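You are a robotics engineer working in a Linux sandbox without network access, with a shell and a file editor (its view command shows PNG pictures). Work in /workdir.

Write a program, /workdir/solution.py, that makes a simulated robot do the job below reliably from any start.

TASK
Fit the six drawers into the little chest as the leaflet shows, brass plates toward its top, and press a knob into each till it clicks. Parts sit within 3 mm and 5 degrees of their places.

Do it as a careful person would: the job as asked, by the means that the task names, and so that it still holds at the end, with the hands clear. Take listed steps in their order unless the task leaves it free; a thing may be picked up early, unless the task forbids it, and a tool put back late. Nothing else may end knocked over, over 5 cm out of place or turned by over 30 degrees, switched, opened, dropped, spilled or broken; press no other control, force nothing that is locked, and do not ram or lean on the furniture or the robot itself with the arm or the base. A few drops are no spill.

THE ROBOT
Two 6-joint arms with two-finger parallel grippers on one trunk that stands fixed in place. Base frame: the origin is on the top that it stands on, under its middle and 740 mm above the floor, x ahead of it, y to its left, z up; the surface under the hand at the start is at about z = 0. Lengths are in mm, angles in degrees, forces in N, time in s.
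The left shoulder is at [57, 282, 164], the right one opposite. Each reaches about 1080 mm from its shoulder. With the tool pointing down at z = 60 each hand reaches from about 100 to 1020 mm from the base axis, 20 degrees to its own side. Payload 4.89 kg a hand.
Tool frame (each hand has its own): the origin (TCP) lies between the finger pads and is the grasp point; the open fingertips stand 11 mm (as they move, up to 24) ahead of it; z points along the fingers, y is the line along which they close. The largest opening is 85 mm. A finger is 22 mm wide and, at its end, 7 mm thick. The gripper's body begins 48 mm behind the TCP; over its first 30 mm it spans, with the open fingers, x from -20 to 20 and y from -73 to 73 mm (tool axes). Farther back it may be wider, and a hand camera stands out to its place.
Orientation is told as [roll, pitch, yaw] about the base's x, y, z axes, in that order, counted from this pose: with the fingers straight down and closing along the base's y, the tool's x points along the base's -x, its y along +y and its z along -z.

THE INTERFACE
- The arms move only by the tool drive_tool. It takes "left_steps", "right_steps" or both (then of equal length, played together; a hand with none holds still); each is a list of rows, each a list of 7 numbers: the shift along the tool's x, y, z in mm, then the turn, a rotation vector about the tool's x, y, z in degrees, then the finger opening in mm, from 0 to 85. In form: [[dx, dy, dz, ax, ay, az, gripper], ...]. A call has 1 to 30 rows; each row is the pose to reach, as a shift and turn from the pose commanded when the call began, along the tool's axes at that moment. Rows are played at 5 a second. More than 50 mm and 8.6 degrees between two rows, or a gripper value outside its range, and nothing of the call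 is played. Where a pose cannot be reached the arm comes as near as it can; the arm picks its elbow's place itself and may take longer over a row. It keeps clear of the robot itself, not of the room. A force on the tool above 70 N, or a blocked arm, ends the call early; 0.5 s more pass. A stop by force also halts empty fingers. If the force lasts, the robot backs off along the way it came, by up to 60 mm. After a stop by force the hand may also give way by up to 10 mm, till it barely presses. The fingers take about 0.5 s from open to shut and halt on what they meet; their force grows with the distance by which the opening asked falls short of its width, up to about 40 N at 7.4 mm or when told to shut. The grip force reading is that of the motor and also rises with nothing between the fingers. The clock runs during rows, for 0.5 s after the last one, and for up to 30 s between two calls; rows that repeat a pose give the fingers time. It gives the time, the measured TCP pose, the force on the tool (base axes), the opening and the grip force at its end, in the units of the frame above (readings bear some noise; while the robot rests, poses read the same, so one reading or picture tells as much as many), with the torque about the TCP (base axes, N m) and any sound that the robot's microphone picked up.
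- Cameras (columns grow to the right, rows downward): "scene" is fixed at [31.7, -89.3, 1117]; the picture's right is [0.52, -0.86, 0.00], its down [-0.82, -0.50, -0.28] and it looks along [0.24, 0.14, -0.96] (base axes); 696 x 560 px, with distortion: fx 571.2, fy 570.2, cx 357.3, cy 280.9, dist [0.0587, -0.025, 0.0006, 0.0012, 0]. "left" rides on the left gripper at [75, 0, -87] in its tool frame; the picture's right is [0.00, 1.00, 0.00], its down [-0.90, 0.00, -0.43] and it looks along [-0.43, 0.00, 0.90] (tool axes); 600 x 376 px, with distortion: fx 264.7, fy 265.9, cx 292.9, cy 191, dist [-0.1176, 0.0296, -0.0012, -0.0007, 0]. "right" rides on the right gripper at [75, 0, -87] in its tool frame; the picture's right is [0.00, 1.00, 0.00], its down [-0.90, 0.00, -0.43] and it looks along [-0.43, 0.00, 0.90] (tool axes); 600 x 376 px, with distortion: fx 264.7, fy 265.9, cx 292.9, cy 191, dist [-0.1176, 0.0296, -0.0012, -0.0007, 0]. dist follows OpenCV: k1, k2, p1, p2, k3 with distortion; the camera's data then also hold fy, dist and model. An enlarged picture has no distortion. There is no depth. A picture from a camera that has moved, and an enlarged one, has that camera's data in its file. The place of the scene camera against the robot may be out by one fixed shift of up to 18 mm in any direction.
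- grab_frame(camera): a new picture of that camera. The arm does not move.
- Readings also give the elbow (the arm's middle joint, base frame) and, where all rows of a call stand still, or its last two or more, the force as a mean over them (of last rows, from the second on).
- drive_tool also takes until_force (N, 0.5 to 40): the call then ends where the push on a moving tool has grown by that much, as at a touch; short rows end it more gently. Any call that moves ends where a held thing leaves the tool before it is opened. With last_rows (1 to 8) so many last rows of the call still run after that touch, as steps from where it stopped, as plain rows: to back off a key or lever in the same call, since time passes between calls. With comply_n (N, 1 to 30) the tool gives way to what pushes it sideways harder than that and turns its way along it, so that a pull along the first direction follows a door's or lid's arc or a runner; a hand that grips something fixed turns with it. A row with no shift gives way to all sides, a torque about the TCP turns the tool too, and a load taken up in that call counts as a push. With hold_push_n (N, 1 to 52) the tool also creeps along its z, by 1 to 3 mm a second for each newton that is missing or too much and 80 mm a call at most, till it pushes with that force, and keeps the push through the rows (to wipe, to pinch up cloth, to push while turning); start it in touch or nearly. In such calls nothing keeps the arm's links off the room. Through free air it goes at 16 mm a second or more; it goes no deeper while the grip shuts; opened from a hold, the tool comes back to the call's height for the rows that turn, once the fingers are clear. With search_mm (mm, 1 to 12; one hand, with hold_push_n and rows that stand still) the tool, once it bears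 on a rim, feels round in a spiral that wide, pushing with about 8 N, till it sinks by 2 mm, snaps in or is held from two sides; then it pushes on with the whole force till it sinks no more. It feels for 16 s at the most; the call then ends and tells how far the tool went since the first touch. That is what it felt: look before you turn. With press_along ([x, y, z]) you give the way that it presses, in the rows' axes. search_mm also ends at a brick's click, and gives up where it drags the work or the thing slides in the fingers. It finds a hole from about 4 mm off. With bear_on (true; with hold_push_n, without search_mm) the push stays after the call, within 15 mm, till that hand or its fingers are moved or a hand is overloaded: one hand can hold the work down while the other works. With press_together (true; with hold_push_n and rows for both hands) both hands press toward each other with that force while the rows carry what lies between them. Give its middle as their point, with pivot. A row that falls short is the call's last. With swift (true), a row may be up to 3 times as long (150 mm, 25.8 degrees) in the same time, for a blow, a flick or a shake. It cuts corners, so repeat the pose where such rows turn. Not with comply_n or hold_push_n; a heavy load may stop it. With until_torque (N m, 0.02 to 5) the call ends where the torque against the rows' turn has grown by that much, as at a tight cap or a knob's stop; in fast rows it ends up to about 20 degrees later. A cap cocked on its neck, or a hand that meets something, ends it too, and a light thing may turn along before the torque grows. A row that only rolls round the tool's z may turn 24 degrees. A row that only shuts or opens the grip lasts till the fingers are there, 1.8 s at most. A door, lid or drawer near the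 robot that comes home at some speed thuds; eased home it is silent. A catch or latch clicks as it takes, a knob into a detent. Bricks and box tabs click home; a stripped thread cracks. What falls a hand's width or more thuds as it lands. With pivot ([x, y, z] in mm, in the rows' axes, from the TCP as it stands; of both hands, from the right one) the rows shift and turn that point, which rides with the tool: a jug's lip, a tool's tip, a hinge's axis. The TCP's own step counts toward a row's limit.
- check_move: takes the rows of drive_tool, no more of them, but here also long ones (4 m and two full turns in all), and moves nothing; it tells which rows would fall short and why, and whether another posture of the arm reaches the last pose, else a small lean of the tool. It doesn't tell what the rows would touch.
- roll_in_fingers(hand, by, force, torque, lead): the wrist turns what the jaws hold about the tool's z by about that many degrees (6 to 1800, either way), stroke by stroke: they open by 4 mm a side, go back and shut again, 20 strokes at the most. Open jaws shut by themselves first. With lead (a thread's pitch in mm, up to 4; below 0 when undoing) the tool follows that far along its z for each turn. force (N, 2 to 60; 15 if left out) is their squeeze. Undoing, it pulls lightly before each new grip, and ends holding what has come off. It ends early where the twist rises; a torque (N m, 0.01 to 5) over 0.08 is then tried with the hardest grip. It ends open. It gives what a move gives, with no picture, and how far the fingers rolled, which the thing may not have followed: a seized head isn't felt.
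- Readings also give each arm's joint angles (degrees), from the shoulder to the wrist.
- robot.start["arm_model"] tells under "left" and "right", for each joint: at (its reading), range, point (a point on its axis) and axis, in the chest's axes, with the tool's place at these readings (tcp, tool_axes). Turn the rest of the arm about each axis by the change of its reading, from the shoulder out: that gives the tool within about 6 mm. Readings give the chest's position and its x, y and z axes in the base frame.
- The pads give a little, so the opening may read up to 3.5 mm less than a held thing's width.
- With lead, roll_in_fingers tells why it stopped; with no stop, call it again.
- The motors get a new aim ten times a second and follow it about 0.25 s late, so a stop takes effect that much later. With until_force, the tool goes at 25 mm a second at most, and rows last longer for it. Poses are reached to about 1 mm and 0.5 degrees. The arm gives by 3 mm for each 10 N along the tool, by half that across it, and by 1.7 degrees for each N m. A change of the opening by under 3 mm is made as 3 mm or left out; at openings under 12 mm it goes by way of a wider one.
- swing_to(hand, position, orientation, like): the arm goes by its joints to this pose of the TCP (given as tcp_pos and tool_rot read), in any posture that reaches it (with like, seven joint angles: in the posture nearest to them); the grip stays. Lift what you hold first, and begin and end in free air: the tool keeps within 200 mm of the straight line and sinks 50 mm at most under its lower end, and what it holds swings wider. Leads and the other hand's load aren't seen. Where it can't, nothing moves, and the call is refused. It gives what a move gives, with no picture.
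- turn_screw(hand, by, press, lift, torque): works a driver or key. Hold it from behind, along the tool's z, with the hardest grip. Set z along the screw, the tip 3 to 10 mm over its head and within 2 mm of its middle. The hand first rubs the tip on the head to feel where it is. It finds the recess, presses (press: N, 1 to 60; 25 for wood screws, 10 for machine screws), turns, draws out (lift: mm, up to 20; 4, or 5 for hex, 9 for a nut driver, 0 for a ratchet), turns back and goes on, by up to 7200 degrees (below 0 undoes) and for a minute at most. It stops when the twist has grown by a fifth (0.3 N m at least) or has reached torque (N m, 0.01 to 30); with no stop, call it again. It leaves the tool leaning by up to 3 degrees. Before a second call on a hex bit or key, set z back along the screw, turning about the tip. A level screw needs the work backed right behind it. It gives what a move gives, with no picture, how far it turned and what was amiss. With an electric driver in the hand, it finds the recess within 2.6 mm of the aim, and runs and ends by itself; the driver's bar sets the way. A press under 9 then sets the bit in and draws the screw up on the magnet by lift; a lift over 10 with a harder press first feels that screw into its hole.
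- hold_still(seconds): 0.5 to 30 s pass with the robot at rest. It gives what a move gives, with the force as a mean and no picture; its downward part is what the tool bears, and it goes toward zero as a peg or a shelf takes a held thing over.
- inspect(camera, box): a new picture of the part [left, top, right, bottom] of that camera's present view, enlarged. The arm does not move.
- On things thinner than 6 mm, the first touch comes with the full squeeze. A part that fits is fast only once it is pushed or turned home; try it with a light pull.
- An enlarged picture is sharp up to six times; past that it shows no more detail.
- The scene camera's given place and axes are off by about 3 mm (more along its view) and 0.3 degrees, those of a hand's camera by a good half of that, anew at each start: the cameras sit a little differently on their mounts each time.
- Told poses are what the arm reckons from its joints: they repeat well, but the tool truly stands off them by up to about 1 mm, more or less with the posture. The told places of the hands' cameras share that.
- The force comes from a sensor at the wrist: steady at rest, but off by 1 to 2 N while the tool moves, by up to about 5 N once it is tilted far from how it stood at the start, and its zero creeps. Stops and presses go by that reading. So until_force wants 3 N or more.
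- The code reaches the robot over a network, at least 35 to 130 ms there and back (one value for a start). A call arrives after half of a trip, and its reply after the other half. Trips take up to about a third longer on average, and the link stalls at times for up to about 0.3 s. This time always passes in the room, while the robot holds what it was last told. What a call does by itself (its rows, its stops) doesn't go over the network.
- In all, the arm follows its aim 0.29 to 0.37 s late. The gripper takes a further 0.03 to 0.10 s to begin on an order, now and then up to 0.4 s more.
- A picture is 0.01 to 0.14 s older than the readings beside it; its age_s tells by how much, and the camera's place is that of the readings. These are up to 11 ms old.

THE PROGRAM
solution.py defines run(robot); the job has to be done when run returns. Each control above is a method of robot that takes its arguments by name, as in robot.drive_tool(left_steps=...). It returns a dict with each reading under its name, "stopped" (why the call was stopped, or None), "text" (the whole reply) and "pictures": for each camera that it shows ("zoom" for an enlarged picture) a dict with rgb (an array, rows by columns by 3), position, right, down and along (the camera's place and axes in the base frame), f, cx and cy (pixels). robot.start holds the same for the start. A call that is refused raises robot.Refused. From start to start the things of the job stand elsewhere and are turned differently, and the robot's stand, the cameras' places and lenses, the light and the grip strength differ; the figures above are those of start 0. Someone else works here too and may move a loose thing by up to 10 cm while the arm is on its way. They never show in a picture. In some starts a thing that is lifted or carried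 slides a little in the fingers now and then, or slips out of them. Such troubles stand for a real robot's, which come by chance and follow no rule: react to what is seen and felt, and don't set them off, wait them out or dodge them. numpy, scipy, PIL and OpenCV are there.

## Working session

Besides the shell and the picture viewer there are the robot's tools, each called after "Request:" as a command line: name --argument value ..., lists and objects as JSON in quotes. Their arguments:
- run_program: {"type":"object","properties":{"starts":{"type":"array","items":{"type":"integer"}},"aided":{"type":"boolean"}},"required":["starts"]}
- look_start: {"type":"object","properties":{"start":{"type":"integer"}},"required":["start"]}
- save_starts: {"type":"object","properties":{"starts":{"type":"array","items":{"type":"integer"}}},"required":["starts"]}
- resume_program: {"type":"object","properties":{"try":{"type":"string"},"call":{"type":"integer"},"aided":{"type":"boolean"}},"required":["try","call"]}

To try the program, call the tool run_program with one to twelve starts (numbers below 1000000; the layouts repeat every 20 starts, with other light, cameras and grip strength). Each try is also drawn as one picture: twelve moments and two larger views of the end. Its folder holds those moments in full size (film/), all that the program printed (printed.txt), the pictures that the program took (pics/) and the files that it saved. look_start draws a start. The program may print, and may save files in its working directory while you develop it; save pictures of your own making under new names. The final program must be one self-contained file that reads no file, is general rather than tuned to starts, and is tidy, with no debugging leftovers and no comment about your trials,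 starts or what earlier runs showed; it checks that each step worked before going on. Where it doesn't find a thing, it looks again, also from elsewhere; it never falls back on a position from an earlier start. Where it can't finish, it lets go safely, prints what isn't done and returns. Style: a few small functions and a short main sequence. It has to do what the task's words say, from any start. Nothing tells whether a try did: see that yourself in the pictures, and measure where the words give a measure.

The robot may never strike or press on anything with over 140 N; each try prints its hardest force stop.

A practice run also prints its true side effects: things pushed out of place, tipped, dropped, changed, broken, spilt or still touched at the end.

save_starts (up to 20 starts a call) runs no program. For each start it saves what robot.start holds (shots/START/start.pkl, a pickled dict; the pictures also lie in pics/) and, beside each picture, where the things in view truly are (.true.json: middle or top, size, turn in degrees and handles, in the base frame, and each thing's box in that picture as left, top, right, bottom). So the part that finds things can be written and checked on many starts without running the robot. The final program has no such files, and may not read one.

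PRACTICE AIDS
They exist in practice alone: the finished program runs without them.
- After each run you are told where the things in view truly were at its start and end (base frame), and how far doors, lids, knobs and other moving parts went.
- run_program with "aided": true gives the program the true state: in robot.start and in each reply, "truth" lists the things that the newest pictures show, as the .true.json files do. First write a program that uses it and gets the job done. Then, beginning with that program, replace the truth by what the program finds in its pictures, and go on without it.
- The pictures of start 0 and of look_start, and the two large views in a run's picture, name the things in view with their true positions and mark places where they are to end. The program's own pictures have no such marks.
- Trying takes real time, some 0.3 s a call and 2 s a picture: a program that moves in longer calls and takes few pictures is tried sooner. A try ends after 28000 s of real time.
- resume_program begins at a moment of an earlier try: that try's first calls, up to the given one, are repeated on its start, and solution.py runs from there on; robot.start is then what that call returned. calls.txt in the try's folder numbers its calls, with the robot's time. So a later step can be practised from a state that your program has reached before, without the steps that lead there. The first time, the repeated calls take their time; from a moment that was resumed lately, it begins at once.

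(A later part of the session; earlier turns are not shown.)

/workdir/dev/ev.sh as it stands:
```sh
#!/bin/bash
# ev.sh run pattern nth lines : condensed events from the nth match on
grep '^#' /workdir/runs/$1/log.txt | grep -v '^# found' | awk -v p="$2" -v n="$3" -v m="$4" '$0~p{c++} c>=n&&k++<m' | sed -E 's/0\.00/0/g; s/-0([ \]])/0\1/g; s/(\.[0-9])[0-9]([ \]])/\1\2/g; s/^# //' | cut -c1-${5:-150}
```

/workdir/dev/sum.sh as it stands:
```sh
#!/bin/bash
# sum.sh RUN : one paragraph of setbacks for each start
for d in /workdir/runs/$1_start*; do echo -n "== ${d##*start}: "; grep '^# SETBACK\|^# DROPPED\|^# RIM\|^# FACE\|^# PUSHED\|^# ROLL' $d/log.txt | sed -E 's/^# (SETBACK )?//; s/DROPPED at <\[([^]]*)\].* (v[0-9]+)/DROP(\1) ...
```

Request:
run_program --starts '[140,141,142,143,144,145,146,147,148,150,152,157]'

```text
start 140: the program ran to its end; ended at 752 s after 544 calls; force stops 0; side effects: none; picture: runs/015_start140/film.png
truly, at the start (base frame, mm): small red drawer middle [413.0, -174.0, 51.0], turned 68.0 degrees; small yellow drawer middle [306.0, 323.0, 51.0], turned 154.0 degrees; small green drawer middle [344.0, -323.0, 51.0], turned -52.0 degrees; small blue drawer middle [370.0, 62.0, 51.0], turned 177.0 degrees; small purple drawer middle [309.0, 577.0, 24.0], turned 42.0 degrees; small pink drawer middle [382.0, -11.0, 51.0], turned 97.0 degrees; small wooden knob middle [215.0, 275.0, 33.0], turned -90.0 degrees; small wooden knob middle [215.0, 345.0, 33.0], turned -90.0 degrees; small wooden knob middle [215.0, 415.0, 33.0], turned -90.0 degrees; small wooden knob middle [215.0, -125.0, 33.0], turned -90.0 degrees; small wooden knob middle [215.0, -195.0, 33.0], turned -90.0 degrees; small wooden knob middle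 [215.0, -265.0, 33.0], turned -90.0 degrees; chest leaflet middle [610.0, 75.0, 133.0], turned -90.0 degrees; chest carrying board middle [325.0, 75.0, 14.0], turned -90.0 degrees; little chest middle [246.0, 75.0, 54.0], turned -90.0 degrees
truly, at the end (base frame, mm): small red drawer middle [275.0, 134.0, 60.0], turned -90.0 degrees; small yellow drawer middle [276.0, 74.0, 60.0], turned -90.0 degrees; small green drawer middle [277.0, 16.0, 60.0], turned -89.0 degrees; small blue drawer middle [223.0, 133.0, 60.0], turned -90.0 degrees; small purple drawer middle [223.0, 74.0, 60.0], turned -90.0 degrees; small pink drawer middle [223.0, 16.0, 60.0], turned -90.0 degrees; small wooden knob middle [223.0, 133.0, 102.0], turned -168.0 degrees; small wooden knob middle [276.0, 74.0, 102.0], turned -87.0 degrees; small wooden knob middle [275.0, 134.0, 102.0], turned -120.0 degrees; small wooden knob middle [223.0, 74.0, 102.0], turned -60.0 degrees; small wooden knob middle [223.0, 16.0, 102.0], turned -63.0 degrees; small wooden knob middle [277.0, 16.0, 102.0], turned -60.0 degrees
cpu 76 setbacks 3

start 141: the program ran to its end; ended at 1505 s after 1156 calls; force stops 0; side effects: none; picture: runs/015_start141/film.png
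truly, at the start (base frame, mm): small red drawer middle [458.0, -362.0, 51.0], turned 52.0 degrees; small yellow drawer middle [356.0, 532.0, 24.0], turned -9.0 degrees; small green drawer middle [354.0, -377.0, 51.0], turned -17.0 degrees; small blue drawer middle [421.0, 24.0, 51.0], turned 86.0 degrees; small purple drawer middle [469.0, 321.0, 51.0], turned 9.0 degrees; small pink drawer middle [361.0, -164.0, 51.0], turned 70.0 degrees; small wooden knob middle [265.0, 225.0, 33.0], turned -90.0 degrees; small wooden knob middle [265.0, 295.0, 33.0], turned -90.0 degrees; small wooden knob middle [265.0, 365.0, 33.0], turned -90.0 degrees; small wooden knob middle [265.0, -175.0, 33.0], turned -90.0 degrees; small wooden knob middle [265.0, -245.0, 33.0], turned -90.0 degrees; small wooden knob middle [265.0, -315.0, 33.0], turned -90.0 degrees; chest leaflet middle [660.0, 25.0, 133.0], turned -90.0 degrees; chest carrying board middle [375.0, 25.0, 14.0], turned -90.0 degrees; little chest middle [296.0, 25.0, 54.0], turned -90.0 degrees
truly, at the end (base frame, mm): small red drawer middle [326.0, 83.0, 60.0], turned -89.0 degrees; small yellow drawer middle [327.0, 24.0, 60.0], turned -89.0 degrees; small green drawer middle [328.0, -35.0, 60.0], turned -89.0 degrees; small blue drawer middle [273.0, 83.0, 60.0], turned -89.0 degrees; small purple drawer middle [274.0, 24.0, 60.0], turned -89.0 degrees; small pink drawer middle [274.0, -35.0, 60.0], turned -89.0 degrees; small wooden knob middle [327.0, 24.0, 102.0], turned -88.0 degrees; small wooden knob middle [274.0, 24.0, 102.0], turned -121.0 degrees; small wooden knob middle [390.0, -15.0, 23.0], turned 92.0 degrees; small wooden knob middle [377.0, -54.0, 29.0], turned -45.0 degrees; small wooden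 knob middle [274.0, -35.0, 102.0], turned -48.0 degrees; small wooden knob middle [328.0, -35.0, 102.0], turned -93.0 degrees; little chest middle [296.0, 25.0, 54.0], turned -89.0 degrees; chest carrying board middle [375.0, 25.0, 14.0], turned -90.0 degrees; chest leaflet middle [660.0, 25.0, 133.0], turned -90.0 degrees
time cap
cpu 182 setbacks 5

start 142: the program ran to its end; ended at 1503 s after 1060 calls; force stops 0; side effects: none; picture: runs/015_start142/film.png
truly, at the start (base frame, mm): small red drawer middle [283.0, -244.0, 51.0], turned 133.0 degrees; small yellow drawer middle [417.0, 438.0, 51.0], turned -2.0 degrees; small green drawer middle [374.0, -274.0, 51.0], turned 118.0 degrees; small blue drawer middle [410.0, 293.0, 51.0], turned 96.0 degrees; small purple drawer middle [298.0, 348.0, 51.0], turned 143.0 degrees; small pink drawer middle [416.0, -128.0, 51.0], turned -157.0 degrees; small wooden knob middle [215.0, 275.0, 33.0], turned -90.0 degrees; small wooden knob middle [215.0, 345.0, 33.0], turned -90.0 degrees; small wooden knob middle [215.0, 415.0, 33.0], turned -90.0 degrees; small wooden knob middle [215.0, -125.0, 33.0], turned -90.0 degrees; small wooden knob middle [215.0, -195.0, 33.0], turned -90.0 degrees; small wooden knob middle [215.0, -265.0, 33.0], turned -90.0 degrees; chest leaflet middle [615.0, 11.0, 133.0], turned -90.0 degrees; chest carrying board middle [325.0, 75.0, 14.0], turned -90.0 degrees; little chest middle [246.0, 75.0, 54.0], turned -90.0 degrees
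truly, at the end (base frame, mm): small red drawer middle [276.0, 134.0, 60.0], turned -90.0 degrees; small yellow drawer middle [276.0, 74.0, 60.0], turned -90.0 degrees; small green drawer middle [277.0, 15.0, 60.0], turned -89.0 degrees; small blue drawer middle [222.0, 134.0, 60.0], turned -90.0 degrees; small purple drawer middle [224.0, 75.0, 60.0], turned -89.0 degrees; small pink drawer middle [224.0, 15.0, 60.0], turned -89.0 degrees; small wooden knob middle [276.0, 134.0, 102.0], turned -20.0 degrees; small wooden knob middle [224.0, 75.0, 102.0], turned -89.0 degrees; small wooden knob middle [238.0, 134.0, 106.0], turned -91.0 degrees; small wooden knob middle [224.0, 15.0, 102.0], turned 25.0 degrees; small wooden knob middle [277.0, 15.0, 102.0], turned -62.0 degrees; small wooden knob middle [276.0, 74.0, 102.0], turned -88.0 degrees; little chest middle [246.0, 74.0, 54.0], turned -90.0 degrees; chest carrying board middle [325.0, 75.0, 14.0], turned -90.0 degrees; chest leaflet middle [615.0, 11.0, 133.0], turned -90.0 degrees
time cap
cpu 190 setbacks 6

start 143: the program ran to its end; ended at 1501 s after 1149 calls; force stops 0; side effects: chest knob3 is still touched; picture: runs/015_start143/film.png
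truly, at the start (base frame, mm): small red drawer middle [392.0, -279.0, 51.0], turned 14.0 degrees; small yellow drawer middle [454.0, 536.0, 51.0], turned 61.0 degrees; small green drawer middle [477.0, -250.0, 51.0], turned 27.0 degrees; small blue drawer middle [472.0, 294.0, 51.0], turned 27.0 degrees; small purple drawer middle [343.0, 481.0, 51.0], turned 139.0 degrees; small pink drawer middle [462.0, 35.0, 51.0], turned 140.0 degrees; small wooden knob middle [265.0, 325.0, 33.0], turned -90.0 degrees; small wooden knob middle [265.0, 395.0, 33.0], turned -90.0 degrees; small wooden knob middle [265.0, 465.0, 33.0], turned -90.0 degrees; small wooden knob middle [265.0, -75.0, 33.0], turned -90.0 degrees; small wooden knob middle [265.0, -145.0, 33.0], turned -90.0 degrees; small wooden knob middle [265.0, -215.0, 33.0], turned -90.0 degrees; chest leaflet middle [663.0, 120.0, 133.0], turned -91.0 degrees
truly, at the end (base frame, mm): small red drawer middle [326.0, 184.0, 60.0], turned -90.0 degrees; small yellow drawer middle [326.0, 125.0, 60.0], turned -90.0 degrees; small green drawer middle [326.0, 66.0, 60.0], turned -90.0 degrees; small blue drawer middle [273.0, 184.0, 60.0], turned -90.0 degrees; small purple drawer middle [273.0, 125.0, 60.0], turned -90.0 degrees; small pink drawer middle [273.0, 66.0, 60.0], turned -90.0 degrees; small wooden knob middle [273.0, 125.0, 102.0], turned -141.0 degrees; small wooden knob middle [439.0, 364.0, 25.0], turned -31.0 degrees; small wooden knob middle [265.0, 465.0, 33.0], turned -90.0 degrees; small wooden knob middle [359.0, 66.0, 137.0], turned -115.0 degrees; small wooden knob middle [273.0, 66.0, 102.0], turned -64.0 degrees; small wooden knob middle [326.0, 66.0, 102.0], turned 95.0 degrees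; little chest middle [296.0, 125.0, 54.0], turned -90.0 degrees; chest carrying board middle [375.0, 125.0, 14.0], turned -90.0 degrees; chest leaflet middle [663.0, 120.0, 133.0], turned -91.0 degrees
time cap
cpu 201 setbacks 8

start 144: the program ran to its end; ended at 709 s after 541 calls; force stops 0; side effects: none; picture: runs/015_start144/film.png
truly, at the start (base frame, mm): small red drawer middle [368.0, -240.0, 51.0], turned 8.0 degrees; small yellow drawer middle [395.0, 347.0, 51.0], turned -128.0 degrees; small green drawer middle [348.0, -320.0, 51.0], turned -124.0 degrees; small blue drawer middle [382.0, -93.0, 51.0], turned 39.0 degrees; small purple drawer middle [293.0, 447.0, 51.0], turned -64.0 degrees; small pink drawer middle [386.0, 109.0, 51.0], turned 115.0 degrees; small wooden knob middle [215.0, 275.0, 33.0], turned -90.0 degrees; small wooden knob middle [215.0, 345.0, 33.0], turned -90.0 degrees; small wooden knob middle [215.0, 415.0, 33.0], turned -90.0 degrees; small wooden knob middle [215.0, -125.0, 33.0], turned -90.0 degrees; small wooden knob middle [215.0, -195.0, 33.0], turned -90.0 degrees; small wooden knob middle [215.0, -265.0, 33.0], turned -90.0 degrees; chest leaflet middle [613.0, 45.0, 133.0], turned -90.0 degrees; chest carrying board middle [325.0, 75.0, 14.0], turned -90.0 degrees; little chest middle [246.0, 75.0, 54.0], turned -90.0 degrees
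truly, at the end (base frame, mm): small red drawer middle [276.0, 133.0, 60.0], turned -90.0 degrees; small yellow drawer middle [276.0, 74.0, 60.0], turned -90.0 degrees; small green drawer middle [275.0, 15.0, 60.0], turned -90.0 degrees; small blue drawer middle [223.0, 133.0, 60.0], turned -91.0 degrees; small purple drawer middle [223.0, 75.0, 60.0], turned -90.0 degrees; small pink drawer middle [222.0, 16.0, 60.0], turned -90.0 degrees; small wooden knob middle [276.0, 133.0, 102.0], turned 169.0 degrees; small wooden knob middle [276.0, 74.0, 102.0], turned -88.0 degrees; small wooden knob middle [223.0, 133.0, 102.0], turned -118.0 degrees; small wooden knob middle [223.0, 75.0, 102.0], turned -61.0 degrees; small wooden knob middle [275.0, 15.0, 102.0], turned -62.0 degrees; small wooden knob middle [222.0, 16.0, 102.0], turned -64.0 degrees
cpu 72 setbacks 3

start 145: the program ran to its end; ended at 608 s after 414 calls; force stops 0; side effects: none; picture: runs/015_start145/film.png
truly, at the start (base frame, mm): small red drawer middle [386.0, -264.0, 51.0], turned 158.0 degrees; small yellow drawer middle [413.0, 276.0, 51.0], turned 86.0 degrees; small green drawer middle [420.0, -353.0, 51.0], turned 124.0 degrees; small blue drawer middle [383.0, 108.0, 51.0], turned 45.0 degrees; small purple drawer middle [349.0, 396.0, 51.0], turned -168.0 degrees; small pink drawer middle [396.0, -14.0, 51.0], turned 167.0 degrees; small wooden knob middle [215.0, 225.0, 33.0], turned -90.0 degrees; small wooden knob middle [215.0, 295.0, 33.0], turned -90.0 degrees; small wooden knob middle [215.0, 365.0, 33.0], turned -90.0 degrees; small wooden knob middle [215.0, -175.0, 33.0], turned -90.0 degrees; small wooden knob middle [215.0, -245.0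, 33.0], turned -90.0 degrees; small wooden knob middle [215.0, -315.0, 33.0], turned -90.0 degrees; chest leaflet middle [610.0, 25.0, 133.0], turned -90.0 degrees
truly, at the end (base frame, mm): small red drawer middle [276.0, 85.0, 60.0], turned -90.0 degrees; small yellow drawer middle [277.0, 26.0, 60.0], turned -90.0 degrees; small green drawer middle [277.0, -34.0, 60.0], turned -90.0 degrees; small blue drawer middle [224.0, 84.0, 60.0], turned -90.0 degrees; small purple drawer middle [224.0, 25.0, 60.0], turned -90.0 degrees; small pink drawer middle [224.0, -33.0, 60.0], turned -90.0 degrees; small wooden knob middle [277.0, 26.0, 102.0], turned -88.0 degrees; small wooden knob middle [276.0, 85.0, 102.0], turned -90.0 degrees; small wooden knob middle [224.0, 84.0, 102.0], turned -89.0 degrees; small wooden knob middle [224.0, 25.0, 102.0], turned -60.0 degrees; small wooden knob middle [277.0, -34.0, 102.0], turned -60.0 degrees; small wooden knob middle [224.0, -33.0, 102.0], turned -109.0 degrees
cpu 53 setbacks 1

start 146: the program ran to its end; ended at 775 s after 553 calls; force stops 0; side effects: none; picture: runs/015_start146/film.png
truly, at the start (base frame, mm): small red drawer middle [392.0, -215.0, 51.0], turned 53.0 degrees; small yellow drawer middle [418.0, 458.0, 51.0], turned -69.0 degrees; small green drawer middle [370.0, -314.0, 51.0], turned 175.0 degrees; small blue drawer middle [348.0, 263.0, 51.0], turned -125.0 degrees; small purple drawer middle [306.0, 455.0, 51.0], turned 82.0 degrees; small pink drawer middle [372.0, 128.0, 51.0], turned 26.0 degrees; small wooden knob middle [215.0, 275.0, 33.0], turned -90.0 degrees; small wooden knob middle [215.0, 345.0, 33.0], turned -90.0 degrees; small wooden knob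 middle [215.0, 415.0, 33.0], turned -90.0 degrees; small wooden knob middle [215.0, -125.0, 33.0], turned -90.0 degrees; small wooden knob middle [215.0, -195.0, 33.0], turned -90.0 degrees; small wooden knob middle [215.0, -265.0, 33.0], turned -90.0 degrees; chest leaflet middle [610.0, 75.0, 133.0], turned -90.0 degrees; little chest middle [246.0, 75.0, 54.0], turned -90.0 degrees; chest carrying board middle [325.0, 75.0, 14.0], turned -90.0 degrees
truly, at the end (base frame, mm): small red drawer middle [276.0, 134.0, 60.0], turned -89.0 degrees; small yellow drawer middle [276.0, 76.0, 60.0], turned -89.0 degrees; small green drawer middle [277.0, 17.0, 60.0], turned -89.0 degrees; small blue drawer middle [223.0, 134.0, 60.0], turned -89.0 degrees; small purple drawer middle [223.0, 74.0, 60.0], turned -89.0 degrees; small pink drawer middle [225.0, 15.0, 60.0], turned -89.0 degrees; small wooden knob middle [276.0, 76.0, 102.0], turned -90.0 degrees; small wooden knob middle [223.0, 74.0, 102.0], turned -89.0 degrees; small wooden knob middle [276.0, 134.0, 102.0], turned -147.0 degrees; small wooden knob middle [224.0, 132.0, 106.0], turned -92.0 degrees; small wooden knob middle [225.0, 15.0, 102.0], turned -62.0 degrees; small wooden knob middle [277.0, 17.0, 102.0], turned -62.0 degrees
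cpu 91 setbacks 3

start 147: the program ran to its end; ended at 834 s after 582 calls; force stops 0; side effects: none; picture: runs/015_start147/film.png
truly, at the start (base frame, mm): small red drawer middle [464.0, -214.0, 51.0], turned 45.0 degrees; small yellow drawer middle [472.0, 395.0, 51.0], turned 158.0 degrees; small green drawer middle [351.0, -202.0, 51.0], turned 91.0 degrees; small blue drawer middle [406.0, 297.0, 51.0], turned 86.0 degrees; small purple drawer middle [320.0, 355.0, 51.0], turned 77.0 degrees; small pink drawer middle [422.0, 4.0, 51.0], turned 173.0 degrees; small wooden knob middle [265.0, 325.0, 33.0], turned -90.0 degrees; small wooden knob middle [265.0, 395.0, 33.0], turned -90.0 degrees; small wooden knob middle [265.0, 465.0, 33.0], turned -90.0 degrees; small wooden knob middle [265.0, -75.0, 33.0], turned -90.0 degrees; small wooden knob middle [265.0, -145.0, 33.0], turned -90.0 degrees; small wooden knob middle [265.0, -215.0, 33.0], turned -90.0 degrees; chest leaflet middle [660.0, 125.0, 133.0], turned -90.0 degrees; chest carrying board middle [375.0, 125.0, 14.0], turned -90.0 degrees; little chest middle [296.0, 125.0, 54.0], turned -90.0 degrees
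truly, at the end (base frame, mm): small red drawer middle [326.0, 184.0, 60.0], turned -90.0 degrees; small yellow drawer middle [325.0, 124.0, 60.0], turned -90.0 degrees; small green drawer middle [325.0, 65.0, 60.0], turned -90.0 degrees; small blue drawer middle [273.0, 184.0, 60.0], turned -90.0 degrees; small purple drawer middle [272.0, 125.0, 60.0], turned -90.0 degrees; small pink drawer middle [272.0, 66.0, 60.0], turned -90.0 degrees; small wooden knob middle [272.0, 125.0, 102.0], turned -111.0 degrees; small wooden knob middle [326.0, 184.0, 102.0], turned 116.0 degrees; small wooden knob middle [273.0, 184.0, 102.0], turned -120.0 degrees; small wooden knob middle [325.0, 124.0, 102.0], turned -61.0 degrees; small wooden knob middle [272.0, 66.0, 102.0], turned -61.0 degrees; small wooden knob middle [325.0, 65.0, 102.0], turned -62.0 degrees; little chest middle [295.0, 124.0, 54.0], turned -90.0 degrees
cpu 94 setbacks 4

start 148: the program ran to its end; ended at 1062 s after 704 calls; force stops 0; side effects: none; picture: runs/015_start148/film.png
truly, at the start (base frame, mm): small red drawer middle [268.0, -281.0, 51.0], turned 84.0 degrees; small yellow drawer middle [420.0, 279.0, 51.0], turned 32.0 degrees; small green drawer middle [326.0, -401.0, 51.0], turned -46.0 degrees; small blue drawer middle [370.0, 176.0, 51.0], turned -175.0 degrees; small purple drawer middle [362.0, 420.0, 51.0], turned 172.0 degrees; small pink drawer middle [413.0, 71.0, 51.0], turned 161.0 degrees; small wooden knob middle [215.0, 225.0, 33.0], turned -90.0 degrees; small wooden knob middle [215.0, 295.0, 33.0], turned -90.0 degrees; small wooden knob middle [215.0, 365.0, 33.0], turned -90.0 degrees; small wooden knob middle [215.0, -175.0,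 33.0], turned -90.0 degrees; small wooden knob middle [215.0, -245.0, 33.0], turned -90.0 degrees; small wooden knob middle [215.0, -315.0, 33.0], turned -90.0 degrees; chest leaflet middle [610.0, 25.0, 133.0], turned -90.0 degrees; chest carrying board middle [325.0, 25.0, 14.0], turned -90.0 degrees; little chest middle [246.0, 25.0, 54.0], turned -90.0 degrees
truly, at the end (base frame, mm): small red drawer middle [276.0, 83.0, 60.0], turned -90.0 degrees; small yellow drawer middle [276.0, 24.0, 60.0], turned -90.0 degrees; small green drawer middle [277.0, -35.0, 60.0], turned -90.0 degrees; small blue drawer middle [223.0, 83.0, 60.0], turned -90.0 degrees; small purple drawer middle [224.0, 24.0, 60.0], turned -90.0 degrees; small pink drawer middle [223.0, -35.0, 60.0], turned -90.0 degrees; small wooden knob middle [224.0, 24.0, 102.0], turned -94.0 degrees; small wooden knob middle [276.0, 83.0, 102.0], turned -84.0 degrees; small wooden knob middle [223.0, 83.0, 102.0], turned -87.0 degrees; small wooden knob middle [223.0, -35.0, 102.0], turned -60.0 degrees; small wooden knob middle [276.0, 24.0, 102.0], turned 70.0 degrees; small wooden knob middle [277.0, -35.0, 102.0], turned -92.0 degrees
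cpu 209 setbacks 6

start 150: the program ran to its end; ended at 774 s after 531 calls; force stops 0; side effects: none; picture: runs/015_start150/film.png
truly, at the start (base frame, mm): small red drawer middle [350.0, -399.0, 51.0], turned 30.0 degrees; small yellow drawer middle [350.0, 219.0, 51.0], turned 1.0 degrees; small green drawer middle [440.0, -410.0, 51.0], turned 13.0 degrees; small blue drawer middle [465.0, 176.0, 51.0], turned -69.0 degrees; small purple drawer middle [407.0, 361.0, 51.0], turned -122.0 degrees; small pink drawer middle [442.0, -185.0, 51.0], turned 69.0 degrees; small wooden knob middle [265.0, 175.0, 33.0], turned -90.0 degrees; small wooden knob middle [265.0, 245.0, 33.0], turned -90.0 degrees; small wooden knob middle [265.0, 315.0, 33.0], turned -90.0 degrees; small wooden knob middle [265.0, -225.0, 33.0], turned -90.0 degrees; small wooden knob middle [265.0, -295.0, 33.0], turned -90.0 degrees; small wooden knob middle [265.0, -365.0, 33.0], turned -90.0 degrees; chest leaflet middle [664.0, -5.0, 133.0], turned -89.0 degrees; chest carrying board middle [375.0, -25.0, 14.0], turned -90.0 degrees; little chest middle [296.0, -25.0, 54.0], turned -90.0 degrees
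truly, at the end (base frame, mm): small red drawer middle [326.0, 34.0, 60.0], turned -89.0 degrees; small yellow drawer middle [327.0, -25.0, 60.0], turned -89.0 degrees; small green drawer middle [328.0, -84.0, 60.0], turned -89.0 degrees; small blue drawer middle [273.0, 33.0, 60.0], turned -89.0 degrees; small purple drawer middle [274.0, -25.0, 60.0], turned -89.0 degrees; small pink drawer middle [275.0, -84.0, 60.0], turned -89.0 degrees; small wooden knob middle [327.0, -25.0, 102.0], turned -87.0 degrees; small wooden knob middle [273.0, 33.0, 102.0], turned 86.0 degrees; small wooden knob middle [326.0, 34.0, 102.0], turned -120.0 degrees; small wooden knob middle [274.0, -25.0, 102.0], turned -90.0 degrees; small wooden knob middle [275.0, -84.0, 102.0], turned -59.0 degrees; small wooden knob middle [328.0, -84.0, 102.0], turned -59.0 degrees
cpu 81 setbacks 3

start 152: the program ran to its end; ended at 744 s after 552 calls; force stops 0; side effects: none; picture: runs/015_start152/film.png
truly, at the start (base frame, mm): small red drawer middle [439.0, -255.0, 51.0], turned -21.0 degrees; small yellow drawer middle [335.0, 525.0, 24.0], turned -135.0 degrees; small green drawer middle [421.0, -347.0, 51.0], turned -28.0 degrees; small blue drawer middle [435.0, 84.0, 51.0], turned -141.0 degrees; small purple drawer middle [430.0, 288.0, 51.0], turned -149.0 degrees; small pink drawer middle [351.0, -126.0, 51.0], turned -149.0 degrees; small wooden knob middle [265.0, 225.0, 33.0], turned -90.0 degrees; small wooden knob middle [265.0, 295.0, 33.0], turned -90.0 degrees; small wooden knob middle [265.0, 365.0, 33.0], turned -90.0 degrees; small wooden knob middle [265.0, -175.0, 33.0], turned -90.0 degrees; small wooden knob middle [265.0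, -245.0, 33.0], turned -90.0 degrees; small wooden knob middle [265.0, -315.0, 33.0], turned -90.0 degrees; chest leaflet middle [660.0, 25.0, 133.0], turned -90.0 degrees
truly, at the end (base frame, mm): small red drawer middle [326.0, 84.0, 60.0], turned -90.0 degrees; small yellow drawer middle [326.0, 25.0, 60.0], turned -90.0 degrees; small green drawer middle [326.0, -34.0, 60.0], turned -90.0 degrees; small blue drawer middle [273.0, 84.0, 60.0], turned -90.0 degrees; small purple drawer middle [273.0, 25.0, 60.0], turned -90.0 degrees; small pink drawer middle [273.0, -34.0, 60.0], turned -90.0 degrees; small wooden knob middle [273.0, 25.0, 102.0], turned -87.0 degrees; small wooden knob middle [326.0, 84.0, 102.0], turned 94.0 degrees; small wooden knob middle [273.0, 84.0, 102.0], turned -120.0 degrees; small wooden knob middle [326.0, 25.0, 102.0], turned -91.0 degrees; small wooden knob middle [326.0, -34.0, 102.0], turned -59.0 degrees; small wooden knob middle [273.0, -34.0, 102.0], turned -60.0 degrees
cpu 97 setbacks 2

start 157: the program ran to its end; ended at 940 s after 710 calls; force stops 0; side effects: none; picture: runs/015_start157/film.png
truly, at the start (base frame, mm): small red drawer middle [333.0, -362.0, 51.0], turned 136.0 degrees; small yellow drawer middle [480.0, 213.0, 51.0], turned -88.0 degrees; small green drawer middle [375.0, -511.0, 24.0], turned -5.0 degrees; small blue drawer middle [385.0, 167.0, 51.0], turned 40.0 degrees; small purple drawer middle [398.0, 361.0, 51.0], turned 6.0 degrees; small pink drawer middle [450.0, -171.0, 51.0], turned -10.0 degrees; small wooden knob middle [265.0, 315.0, 33.0], turned -90.0 degrees; small wooden knob middle [265.0, -225.0, 33.0], turned -90.0 degrees; small wooden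 knob middle [265.0, -295.0, 33.0], turned -90.0 degrees; small wooden knob middle [265.0, -365.0, 33.0], turned -90.0 degrees; chest leaflet middle [660.0, -25.0, 133.0], turned -90.0 degrees; little chest middle [296.0, -25.0, 54.0], turned -90.0 degrees; chest carrying board middle [375.0, -25.0, 14.0], turned -90.0 degrees
truly, at the end (base frame, mm): small red drawer middle [327.0, 33.0, 60.0], turned -90.0 degrees; small yellow drawer middle [327.0, -26.0, 60.0], turned -90.0 degrees; small green drawer middle [326.0, -85.0, 60.0], turned -90.0 degrees; small blue drawer middle [273.0, 34.0, 60.0], turned -90.0 degrees; small purple drawer middle [274.0, -26.0, 60.0], turned -90.0 degrees; small pink drawer middle [273.0, -85.0, 60.0], turned -90.0 degrees; small wooden knob middle [274.0, -26.0, 102.0], turned -117.0 degrees; small wooden knob middle [327.0, 33.0, 102.0], turned 20.0 degrees; small wooden knob middle [273.0, 34.0, 102.0], turned -120.0 degrees; small wooden knob middle [327.0, -26.0, 102.0], turned -92.0 degrees; small wooden knob middle [273.0, -85.0, 102.0], turned -60.0 degrees; small wooden knob middle [326.0, -85.0, 102.0], turned -60.0 degrees
cpu 129 setbacks 5
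```

```bash
cd /workdir; dev/sum.sh 015; for s in 141 142 143; do echo == $s; grep '^#' runs/015_start$s/log.txt | grep -v '^# found' | tail -22 | cut -c1-170; done
```

```text
== 140: pink is not where it was v38; DROP(214 -194 102)v69; DROP(254 170 149)v80; PUSHED True True -1 v97
== 141: DROP(269 67 188)v31; DROP(282 -113 142)v78; DROP(340 -26 152)v89; PUSHED True True -2 v138; PUSHED True True -3 v143; DROP(342 74 153)v144; knob is missing v183
== 142: DROP(209 168 179)v23; DROP(278 3 149)v70; DROP(215 -125 112)v80; PUSHED True True -2 v102; knob is not where it was v108; PUSHED True True -1 v118; DROP(215 273 97)v119; PUSHED True True -1 v157; DROP(233 239 137)v158
== 143: blue is not where it was v28; yellow slipped v45; red slipped v57; PUSHED True False -2 v68; green slipped v69; DROP(276 -9 141)v81; DROP(265 -75 147)v92; PUSHED True True -1 v116x2; knob slipped v130; knob met something on the way in v179
== 144: DROP(216 -263 95)v57; DROP(226 248 148)v68; DROP(219 415 116)v83; PUSHED True True 0 v93; PUSHED True True -1 v96
== 145: DROP(217 -314 94)v56; PUSHED True True -1 v66
== 146: blue is not where it was v28; red slipped v55; DROP(284 88 152)v76; PUSHED True False -1 v97
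== 147: DROP(461 380 189)v38; yellow slipped v47; knob met something on the way in v82; DROP(284 340 137)v87; PUSHED True True -0 v104
== 148: DROP(330 134 188)v28; DROP(295 6 189)v45; DROP(224 -104 144)v71; ROLL left <[227 -113 48] yaw -120 tilt 25>v <[184 -88 48] yaw -120 tilt 25>v v81; knob could not be gripped where it lay v81; PUSHED True True -1 v96; DROP(231 10 152)v97; PUSHED True True -1 v107; DROP(216 293 132)v108
== 150: blue is not where it was v28; DROP(320 -249 188)v57; DROP(275 136 142)v82
== 152: RIM 67 v33; DROP(407 -57 187)v50; DROP(302 184 141)v87; PUSHED True True -0 v97
== 157: pink is not where it was v34; DROP(332 -334 190)v57; red slipped v67; DROP(267 148 148)v98; PUSHED True True -1 v109; DROP(265 245 112)v110; PUSHED True True -1 v126
== 141
# hover knob [-2.0 -0.17 -0.00 0.01 -0.01 -0.05] 0.78 v141
# load knob [0.00 -0.48 2.7 0.00 -0.00 0.00] 0.69 0 5 v142
# hole [0.16 -1.6 0.54 0.00 0.00 0.75] 0.98 v142
# peck 8.5 [-0.41 -0.39 -8.5 -0.20 0.00 -0.03] v142
# searched -0.50 [-0.34 0.15 0.50 -0.10 -0.30 -0.03] v142
# pressed False [-1.2 -0.16 4.3 -0.20 -0.30 -0.03] v142
# seen knob [-0.03 -1.0 3.0 0.33 -0.15 -0.00] 0.75 v143
# PUSHED True True -3.3 v143
# plan knob left 20 5.0 0 <[267.9 364.5 57.8] yaw -0 tilt 5>v <[328.7 82.6 126.8] yaw -30 tilt 5>v <[327.5 83.4 110.5 0.00 0.00 -29.9]> v143
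# hover knob [-1.9 -0.15 0.02 -0.00 0.00 -0.34] 0.85 v144
# DROPPED at <[342.1 74.9 153.2] yaw -30 tilt 5>v  v144
# SETBACK knob dropped v144
# examine knob [386.8 -23.8 30.0] 2 None 0 v150
# examine knob [386.8 -23.8 30.0] 3 None 0 v151
# examine knob [380.8 -53.4 30.0] 2 None 0 v153
# examine knob [380.8 -53.4 30.0] 3 <[373.4 -46.7 8.4] tilt 92 to 86 xz 1.00> 0.41 v154
# examine knob [380.8 -53.4 30.0] 4 <[375.0 -53.5 6.5] yaw -3 tilt 4>v 0.38 v155
# examine knob [369.5 -2.4 105.0] 2 <[327.2 24.3 110.9] tilt 11 to -65 xz -0.20> 0.68 v158
# examine knob [369.5 -2.4 105.0] 3 None 0 v159
# SETBACK knob a part is missing v183
# examine knob [386.5 -23.3 30.0] 2 None 0 v189
# examine knob [386.5 -23.3 30.0] 3 None 0 v190
== 142
# seen knob [-0.07 0.54 1.5 -0.36 -0.40 0.00] 0.78 v157
# PUSHED True True -1.3 v157
# plan knob left 20 20.0 0 <[220.5 414.5 56.2] yaw 0 tilt 20>v <[228.9 130.2 125.2] yaw -31 tilt 20>v <[224.1 133.1 109.8 0.00 0.00 -30.5]> v157
# hover knob [-0.35 -0.00 -0.04 0.00 -0.02 -0.16] 0.95 v158
# DROPPED at <[233.8 239.0 137.3] yaw -18 tilt 20>v  v158
# SETBACK knob dropped v158
# examine knob [302.5 336.0 30.0] 2 <[303.1 337.9 24.8] tilt 91 to -157 xz -0.99> 0.70 v164
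# examine knob [302.5 336.0 30.0] 3 <[302.9 337.8 25.1] tilt 91 to -157 xz 0.99> 0.72 v165
# examine knob [302.5 336.0 30.0] 4 <[302.9 337.7 25.2] tilt 90 to -157 xz -1.00> 0.67 v166
# plan knob left 20 90.0 10 <[299.2 336.1 44.1] yaw 23 tilt 0> <[353.5 334.3 43.6] yaw 60 tilt 0> <[355.5 337.8 24.8] tilt 90 to -120 xz -1.00> v166
# hover knob [0.34 -0.02 -0.27 -0.34 -1.4 0.05] 0.82 v167
# load knob [-0.58 -0.12 -0.26 -0.00 0.00 -0.00] 0.85 0 5 v168
# examine knob [355.8 338.0 24.9] 2 <[355.6 342.3 28.9] tilt 83 to 128 xz 0.99> 0.45 v170
# examine knob [355.8 338.0 24.9] 3 <[355.6 337.7 24.9] tilt 92 to -120 xz -1.00> 0.71 v171
# examine knob [355.8 338.0 24.9] 4 <[355.5 337.7 24.9] tilt 92 to -120 xz 0.99> 0.70 v172
# plan knob left 20 -40.0 10 <[349.5 327.4 40.1] yaw -120 tilt 50>v <[208.9 133.2 121.7] yaw -1 tilt 40>v <[224.1 133.1 109.8 0.00 0.00 -0.53]> v172
# hover knob [0.12 -0.04 -0.06 0.86 -0.81 -0.01] 0.66 v173
# load knob [-0.07 -0.46 -0.00 0.00 0.00 -0.00] 0.81 0 5 v174
# hole [-0.51 -0.61 0.34 0.00 0.00 0.61] 0.98 v174
# peck 7.9 [-4.8 0.03 -6.3 0.27 -0.30 0.20] v174
# searched -0.71 [-5.1 0.90 5.2 -1.7 -1.4 -2.1] v174
# seen knob [0.03 -0.31 0.87 0.01 -0.04 0.00] 0.32 v175
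== 143
# examine knob [325.9 124.6 105.6] 2 <[309.1 140.2 111.3] tilt 87 to 154 xz -0.98> 0.82 v172
# examine knob [325.9 124.6 105.6] 3 <[308.9 140.1 111.8] tilt 86 to 154 xz -1.00> 0.79 v173
# plan knob left 20 90.0 10 <[312.5 138.4 130.6] yaw -26 tilt 0> <[438.0 361.0 43.7] yaw 60 tilt 0> <[436.0 357.5 24.8] tilt 90 to -120 xz -1.00> v173
# hover knob [0.00 -0.10 -0.29 0.19 -5.7 0.03] 0.85 v174
# load knob [0.00 -0.14 -0.23 0.00 0.00 -0.00] 0.59 0 5 v175
# examine knob [435.7 357.6 24.8] 2 <[435.2 356.7 24.7] tilt 92 to -120 xz 0.98> 0.79 v177
# examine knob [435.7 357.6 24.8] 3 <[435.2 356.7 24.7] tilt 93 to -120 xz -1.00> 0.80 v178
# plan knob left 20 -40.0 10 <[429.3 346.4 39.9] yaw -120 tilt 50>v <[310.8 125.1 121.7] yaw -0 tilt 40>v <[326.0 125.1 109.8 0.00 0.00 -0.01]> v178
# hover knob [0.15 0.16 0.48 1.2 -1.4 -0.01] 0.75 v179
# SETBACK knob the fingers met something on the way in v179
# examine knob [386.9 124.8 30.0] 2 <[383.7 118.8 34.0] tilt 85 to -178 xz 1.00> 0.40 v185
# examine knob [386.9 124.8 30.0] 3 <[382.7 119.1 35.0] tilt 62 to 171 xz -0.88> 0.51 v186
# examine knob [386.9 124.8 30.0] 4 <[383.1 119.1 33.5] tilt 37 to 180 xz 0.58> 0.61 v187
# examine knob [437.7 362.0 30.0] 2 <[434.8 356.4 24.2] tilt 90 to -121 xz -1.00> 0.80 v189
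# examine knob [437.7 362.0 30.0] 3 <[434.7 356.4 24.4] tilt 92 to -120 xz -0.99> 0.81 v190
# plan knob left 20 65.0 10 <[395.6 119.0 48.3] yaw -0 tilt 28>v <[427.3 -55.6 43.6] yaw 0 tilt 25>v <[431.7 -55.6 24.8] tilt 90 to 180 xz -1.00> v190
# hover knob [0.13 -0.04 -0.20 0.26 -1.5 -0.17] 0.53 v191
# load knob [-0.95 0.37 0.19 -0.00 -0.00 -0.00] 0.87 0 5 v192
# examine knob [431.6 -55.6 25.4] 2 <[432.6 -52.9 25.6] tilt 89 to 180 xz 1.00> 0.75 v194
# examine knob [431.6 -55.6 25.4] 3 <[432.4 -52.9 26.0] tilt 90 to 178 xz 0.99> 0.75 v195
# plan knob right 20 -40.0 10 <[420.5 -52.6 41.2] yaw -182 tilt 50>v <[318.4 111.9 121.7] yaw 60 tilt 40>v <[326.0 125.1 109.8 0.00 0.00 60.0]> v195
# hover knob [0.41 -0.06 0.36 -0.08 -0.67 -0.28] 0.88 v196
```

```bash
cd /workdir; tail -60 runs/015_start146/log.txt | cut -c1-220
```

```text
  l 673.8 <[219.4 342.5 56.4] yaw -30 tilt 15>v err [0.45 0.01 -0.01] F [-0.50 0.80 0.60] o 31.9 feel 
  l 674.8 <[219.5 342.5 56.4] yaw -30 tilt 15>v err [0.46 0.01 -0.00] F [-0.80 0.80 0.50] o 19.8 
  l 675.9 <[218.9 342.2 71.9] yaw -30 tilt 15>v err [-0.05 -0.29 0.49] F [-0.50 0.30 0.30] o 19.8 
  l 680.0 <[241.0 64.0 151.6] yaw -30 tilt 15>v err [-0.14 -0.65 -0.23] F [-0.70 1.2 0.30] o 19.8 
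# load knob [-0.44 -0.25 1.8 0.00 -0.00 0.00] 0.82 0 5 v94
# hole [-0.21 -1.1 0.34 0.00 0.00 0.50] 0.97 v94
  l 681.5 <[227.4 71.9 140.0] yaw -30 tilt 15>v err [-0.10 0.12 -0.42] F [-0.60 0.60 -0.10] o 19.8 
  l 684.6 <[227.7 71.4 126.0] yaw -30 tilt 15>v err [0.20 -0.38 4.6] F [-0.20 -0.10 1.7] o 19.8 feel ["stopped in row 12 (left hand): the force on the tool changed by as much as was asked; the commanded pose now lies on 
# peck 1.6 [0.06 -0.23 -1.6 0.02 -0.10 -0.08] v94
  l 686.9 <[228.6 71.4 122.3] yaw -30 tilt 15>v err [0.90 0.00 18.3] F [0.40 0.50 1.7] o 19.8 feel ['heard: snap', "stopped in row 8 (left hand): the force on the tool changed by as much as was asked; the commanded pose 
# pressed True [-1.6 0.21 1.7 0.02 -0.00 -0.08] v94
  l 687.9 <[227.7 71.3 122.2] yaw -30 tilt 15>v err [-0.90 -0.10 -0.10] F [0.00 0.10 0.50] o 27.0 
  l 689.2 <[239.4 64.9 175.1] yaw -30 tilt 15>v err [-0.65 0.67 -0.23] F [-0.50 0.70 0.20] o 27.0 
# plan knob left 20 -40.0 10 <[401.3 360.9 40.0] yaw 61 tilt 50>v <[207.7 132.7 121.9] yaw 0 tilt 40>v <[222.9 132.8 110.0 0.00 0.00 0.32]> v94
  l 695.0 <[420.1 394.7 73.0] yaw 61 tilt 50>v err [0.27 0.30 0.83] F [-1.7 -0.20 1.0] o 31.9 
# hover knob [0.07 0.18 0.07 -0.15 -1.8 -0.11] 0.67 v95
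  l 696.3 <[413.8 382.4 61.3] yaw 61 tilt 50>v err [0.77 -0.09 0.77] F [-1.5 -0.30 1.2] o 31.9 
  l 698.8 <[401.1 361.5 40.0] yaw 61 tilt 50>v err [-0.04 0.44 0.04] F [-1.7 0.30 1.7] o 31.9 feel 
  l 699.9 <[401.1 361.3 40.0] yaw 61 tilt 50>v err [-0.03 0.16 0.03] F [-1.5 0.50 1.3] o 19.8 
  l 701.0 <[401.4 361.3 54.4] yaw 61 tilt 50>v err [0.26 0.24 -0.56] F [-1.4 0.80 0.50] o 19.8 
  l 706.3 <[242.1 157.0 148.0] yaw 7 tilt 31>v err [-0.26 0.15 0.09] F [1.1 2.9 -2.1] o 19.8 
  l 707.8 <[223.1 132.9 148.2] yaw 0 tilt 40>v err [-0.57 0.07 -0.07] F [1.5 3.3 -1.6] o 19.8 
# load knob [0.00 -0.26 1.2 0.00 0.00 0.00] 0.89 0 5 v96
# hole [-0.55 0.29 0.10 0.00 0.00 0.10] 0.98 v96
  l 709.2 <[206.7 133.2 137.0] yaw 0 tilt 40>v err [-0.41 -0.08 -0.16] F [1.2 3.3 -1.5] o 19.8 
  l 711.5 <[206.7 133.4 129.0] yaw 0 tilt 40>v err [-0.41 0.12 10.8] F [1.3 2.9 -1.0] o 19.8 feel ["stopped in row 8 (left hand): the force on the tool changed by as much as was asked; the commanded pose now lies on the 
# peck 7.8 [-4.7 0.13 -6.3 -0.03 -0.00 0.09] v96
  l 728.9 <[204.8 136.2 121.3] yaw 1 tilt 40>v err [-1.9 2.8 -7.7] F [1.2 3.5 4.5] o 19.8 feel ['the left tool went since the first touch: [-1.8, 3.0, -7.5]']
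# searched 0.14 [1.7 2.9 -1.6 -0.51 -0.50 -0.60] v96
  l 730.4 <[204.8 136.2 121.3] yaw 1 tilt 40>v err [0.00 0.00 0.00] F [1.5 2.3 -1.8] o 27.4 
  l 731.6 <[168.7 136.4 161.5] yaw 1 tilt 40>v err [-0.53 0.88 -1.7] F [1.5 3.4 -2.4] o 27.4 
# seen knob [0.45 -0.75 0.84 0.16 -0.26 0.00] 0.51 v97
  l 735.5 <[223.5 132.1 146.1] yaw -36 tilt 0> err [0.14 0.03 -1.1] F [1.0 1.8 -0.50] o 0.0 
  l 737.7 <[224.1 131.5 139.3] yaw -36 tilt 0> err [0.74 -0.57 16.4] F [0.50 1.0 3.9] o 0.0 feel ["stopped in row 8 (left hand): the force on the tool changed by as much as was asked; the commanded pose now lies on the r
# PUSHED True False -1.9 v97
  l 739.0 <[222.9 132.3 195.1] yaw -36 tilt 0> err [-0.46 0.23 -1.1] F [-0.40 0.70 -1.0] o 0.0 
  l 740.3 <[222.9 132.3 195.1] yaw -36 tilt 0> err [-0.00 0.00 0.00] F [-0.40 0.70 -0.60] o 49.8 
# plan knob left 20 20.0 0 <[220.0 414.2 56.4] yaw 0 tilt 20>v <[281.1 130.6 125.4] yaw -30 tilt 20>v <[276.2 133.3 110.0 0.00 0.00 -29.7]> v97
  l 744.9 <[236.5 414.2 104.1] yaw 0 tilt 20>v err [-0.61 -0.06 0.71] F [-0.70 0.50 1.0] o 31.5 
# hover knob [0.40 0.40 0.02 0.00 -0.01 -0.20] 0.95 v98
  l 746.2 <[230.9 414.8 87.7] yaw 0 tilt 20>v err [-0.45 0.16 1.2] F [-0.10 0.70 1.9] o 31.5 
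  l 748.7 <[220.3 414.8 56.9] yaw 0 tilt 20>v err [-0.10 0.19 0.47] F [-1.2 0.20 1.3] o 31.5 feel 
  l 749.8 <[220.2 414.9 56.9] yaw 0 tilt 20>v err [-0.18 0.25 0.38] F [-0.70 0.00 1.7] o 20.1 
  l 750.9 <[219.7 414.8 71.3] yaw 0 tilt 20>v err [-0.70 0.19 -0.13] F [-0.60 0.10 0.10] o 20.1 
  l 754.9 <[295.4 123.1 152.2] yaw -29 tilt 20>v err [0.50 0.41 0.32] F [-0.50 0.70 0.80] o 19.8 
# load knob [0.92 -0.56 3.8 -0.00 -0.00 0.00] 0.90 0 5 v99
# hole [-1.00 -0.20 0.52 0.00 0.00 0.48] 0.97 v99
  l 756.4 <[280.0 131.8 138.3] yaw -29 tilt 20>v err [0.52 0.44 -0.31] F [-0.70 0.00 1.1] o 19.8 
  l 758.6 <[279.8 131.3 130.8] yaw -30 tilt 20>v err [0.32 -0.06 11.2] F [-1.1 0.30 1.8] o 19.8 feel ["stopped in row 8 (left hand): the force on the tool changed by as much as was asked; the commanded pose now lies on t
# peck 8.2 [2.5 0.10 -7.8 0.15 0.20 -0.13] v99
  l 761.6 <[280.0 131.7 123.7] yaw -30 tilt 20>v err [0.20 0.40 -7.1] F [-1.2 0.50 1.9] o 19.8 feel ['the left tool went since the first touch: [0.3, 0.0, -6.8]', 'heard: snap', 'stopped in row 3 (left hand): it sank and
# searched 1.1 [0.11 0.55 -1.1 -0.15 0.40 -0.12] v99
  l 763.6 <[280.5 131.3 122.2] yaw -30 tilt 20>v err [0.50 -0.40 20.5] F [-0.90 0.60 2.0] o 19.8 feel ["stopped in row 7 (left hand): the force on the tool changed by as much as was asked; the commanded pose now lies on 
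# pressed True [-1.0 0.45 0.08 -0.02 0.40 -0.22] v99
  l 764.7 <[279.3 131.9 122.5] yaw -30 tilt 20>v err [-1.2 0.60 0.30] F [-0.60 0.40 0.30] o 27.0 
  l 766.0 <[296.1 122.3 174.0] yaw -30 tilt 20>v err [0.16 -0.08 -0.05] F [-1.3 0.00 0.50] o 27.0 
  l 766.9 <[296.1 122.2 173.9] yaw -30 tilt 20>v err [0.08 -0.14 -0.13] F [-1.3 0.10 0.60] o 33.8 
  l 768.0 <[308.4 115.5 211.4] yaw -30 tilt 20>v err [0.27 0.12 -0.08] F [-0.40 0.50 0.00] o 33.8 
  l 771.0 <[384.3 329.9 419.4] yaw -0 tilt 10>v err [-0.70 -0.10 -0.60] F [-0.60 0.20 0.00] o 85.1 
  r 774.5 <[384.4 -280.2 420.8] yaw -0 tilt 10>v err [-0.60 -0.20 0.80] F [-1.3 -0.70 0.10] o 85.1 
```

```bash
cd /workdir; dev/ev.sh 015_start143 "knob a part slipped" 1 48 170; echo; dev/ev.sh 015_start141 "DROPPED" 3 30 170
```

```text
SETBACK knob a part slipped out of the fingers v130
examine knob [280.9 146.3 105.0] 2 <[281.4 124.6 118.4 -0.95 3.5 -3.5]> 0.75 v136
examine knob [272.9 222.9 30.0] 2 None 0 v138
examine knob [272.9 222.9 30.0] 3 None 0 v139
examine knob [388.1 124.7 30.0] 2 None 0 v141
examine knob [388.1 124.7 30.0] 3 None 0 v142
plan knob left 20 5.0 0 <[266.9 394.5 57.1] yaw -0 tilt 5>v <[327.3 124.4 126.1] yaw -30 tilt 5>v <[326.0 125.1 109.8 0 0 -30.0]> v167
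hover knob [-0.76 0.15 0.10 -0 0 -0.03] 0.87 v168
load knob [0.02 -0.39 1.8 0 0 0] 0.79 0 5 v169
hole [0.58 0.51 0.02 0 0 -0.02] 0.31 v169
peck 13.7 [1.2 0.62 -13.6 -0.11 -0.10 0.09] v169
searched 7.1 [3.7 0.52 -6.8 -0.30 0 -0.01] v169
pressed False [3.1 0.12 -0.59 0 -0.10 -0.01] v169
seen knob [0.15 0.91 -0.19 0.08 -0.02 -0] 0.09 v170
examine knob [325.9 124.6 105.6] 2 <[309.1 140.2 111.3] tilt 87 to 154 xz -0.98> 0.82 v172
examine knob [325.9 124.6 105.6] 3 <[308.9 140.1 111.8] tilt 86 to 154 xz -1.00> 0.79 v173
plan knob left 20 90.0 10 <[312.5 138.4 130.6] yaw -26 tilt 0> <[438.0 361.0 43.7] yaw 60 tilt 0> <[436.0 357.5 24.8] tilt 90 to -120 xz -1.00> v173
hover knob [0 -0.10 -0.29 0.19 -5.7 0.03] 0.85 v174
load knob [0 -0.14 -0.23 0 0 -0] 0.59 0 5 v175
examine knob [435.7 357.6 24.8] 2 <[435.2 356.7 24.7] tilt 92 to -120 xz 0.98> 0.79 v177
examine knob [435.7 357.6 24.8] 3 <[435.2 356.7 24.7] tilt 93 to -120 xz -1.00> 0.80 v178
plan knob left 20 -40.0 10 <[429.3 346.4 39.9] yaw -120 tilt 50>v <[310.8 125.1 121.7] yaw -0 tilt 40>v <[326.0 125.1 109.8 0 0 -0.01]> v178
hover knob [0.15 0.16 0.48 1.2 -1.4 -0.01] 0.75 v179
SETBACK knob the fingers met something on the way in v179
examine knob [386.9 124.8 30.0] 2 <[383.7 118.8 34.0] tilt 85 to -178 xz 1.00> 0.40 v185
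examine knob [386.9 124.8 30.0] 3 <[382.7 119.1 35.0] tilt 62 to 171 xz -0.88> 0.51 v186
examine knob [386.9 124.8 30.0] 4 <[383.1 119.1 33.5] tilt 37 to 180 xz 0.58> 0.61 v187
examine knob [437.7 362.0 30.0] 2 <[434.8 356.4 24.2] tilt 90 to -121 xz -1.00> 0.80 v189
examine knob [437.7 362.0 30.0] 3 <[434.7 356.4 24.4] tilt 92 to -120 xz -0.99> 0.81 v190
plan knob left 20 65.0 10 <[395.6 119.0 48.3] yaw -0 tilt 28>v <[427.3 -55.6 43.6] yaw 0 tilt 25>v <[431.7 -55.6 24.8] tilt 90 to 180 xz -1.00> v190
hover knob [0.13 -0.04 -0.20 0.26 -1.5 -0.17] 0.53 v191
load knob [-0.95 0.37 0.19 -0 -0 -0] 0.87 0 5 v192
examine knob [431.6 -55.6 25.4] 2 <[432.6 -52.9 25.6] tilt 89 to 180 xz 1.00> 0.75 v194
examine knob [431.6 -55.6 25.4] 3 <[432.4 -52.9 26.0] tilt 90 to 178 xz 0.99> 0.75 v195
plan knob right 20 -40.0 10 <[420.5 -52.6 41.2] yaw -182 tilt 50>v <[318.4 111.9 121.7] yaw 60 tilt 40>v <[326.0 125.1 109.8 0 0 60.0]> v195
hover knob [0.41 -0.06 0.36 -0.08 -0.67 -0.28] 0.88 v196

DROPPED at <[340.8 -26.2 152.5] yaw 30 tilt 0>  v89
SETBACK knob dropped v89
examine knob [271.9 -73.1 105.0] 2 <[274.3 -34.7 110.9 1.3 -0.47 -0]> 0.80 v95
examine knob [262.2 -146.2 30.0] 2 <[265.9 -140.1 27.3] tilt 106 to 87 xz -0.96> 0.71 v97
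examine knob [262.2 -146.2 30.0] 3 <[265.8 -140.0 27.5] tilt 105 to 87 xz 0.95> 0.71 v98
examine knob [262.2 -146.2 30.0] 4 <[265.6 -140.0 27.5] tilt 106 to 88 xz 0.95> 0.76 v99
examine knob [370.5 6.5 105.0] 2 None 0 v101
examine knob [370.5 6.5 105.0] 3 None 0 v102
examine knob [380.5 -54.6 30.0] 2 None 0 v117
examine knob [380.5 -54.6 30.0] 3 None 0 v118
plan knob right 20 -105.0 0 <[265.6 -139.7 43.9] yaw 88 tilt 1> <[413.1 -275.9 41.3] yaw 0 tilt 15>v <[417.3 -275.9 25.5] tilt 90 to 0 xz -1.00> v130
hover knob [-0 0.05 -0.16 1.6 -0.31 -0.10] 0.66 v131
load knob [-0.93 -0.28 0.63 -0 -0 -0] 0.76 0 5 v132
examine knob [417.9 -276.1 28.1] 2 <[419.3 -274.5 26.1] tilt 93 to -0 xz -1.00> 0.72 v134
examine knob [417.9 -276.1 28.1] 3 <[419.1 -274.4 26.4] tilt 92 to -0 xz 1.00> 0.76 v135
plan knob right 20 -40.0 10 <[431.0 -274.5 41.6] yaw -0 tilt 50>v <[314.1 -41.6 122.4] yaw 30 tilt 40>v <[327.3 -34.0 110.5 0 0 30.1]> v135
hover knob [0.23 0.29 0.19 0.31 -1.8 -0.33] 0.70 v136
load knob [0.05 -0.73 1.3 0 0 -0] 0.78 0 5 v137
hole [0.62 0.08 0.58 0 0 0.03] 0.81 v137
peck 8.4 [-5.5 0.05 -6.3 0.08 0.10 -0.02] v137
searched 0.75 [0.20 -2.5 -1.2 -1.8 -0.59 -0.56] v137
seen knob [0.32 -1.8 2.3 0.03 -0.48 -0] 0.82 v138
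PUSHED True True -2.0 v138
plan knob left 20 0 0 <[266.2 224.5 57.9] yaw -30 tilt 0> <[326.3 24.8 126.9] yaw -29 tilt 0> <[326.3 24.8 110.5 0 0 0.58]> v138
hover knob [-1.5 0.14 0.06 0.01 0 0.22] 0.76 v139
load knob [-0.24 -0.48 1.9 0 0 -0] 0.64 0 5 v140
hole [-0.22 -0.66 0.41 0 0 0.13] 0.74 v140
peck 1.6 [0 -0.38 -1.6 -0.10 -0.10 0.18] v140
pressed True [-0.34 0.04 4.8 0 -0.30 0.18] v140
plan knob left 20 0 0 <[266.3 294.5 57.9] yaw -0 tilt 0> <[273.1 25.0 126.9] yaw -30 tilt 0> <[273.1 25.0 110.5 0 0 -29.9]> v140
```

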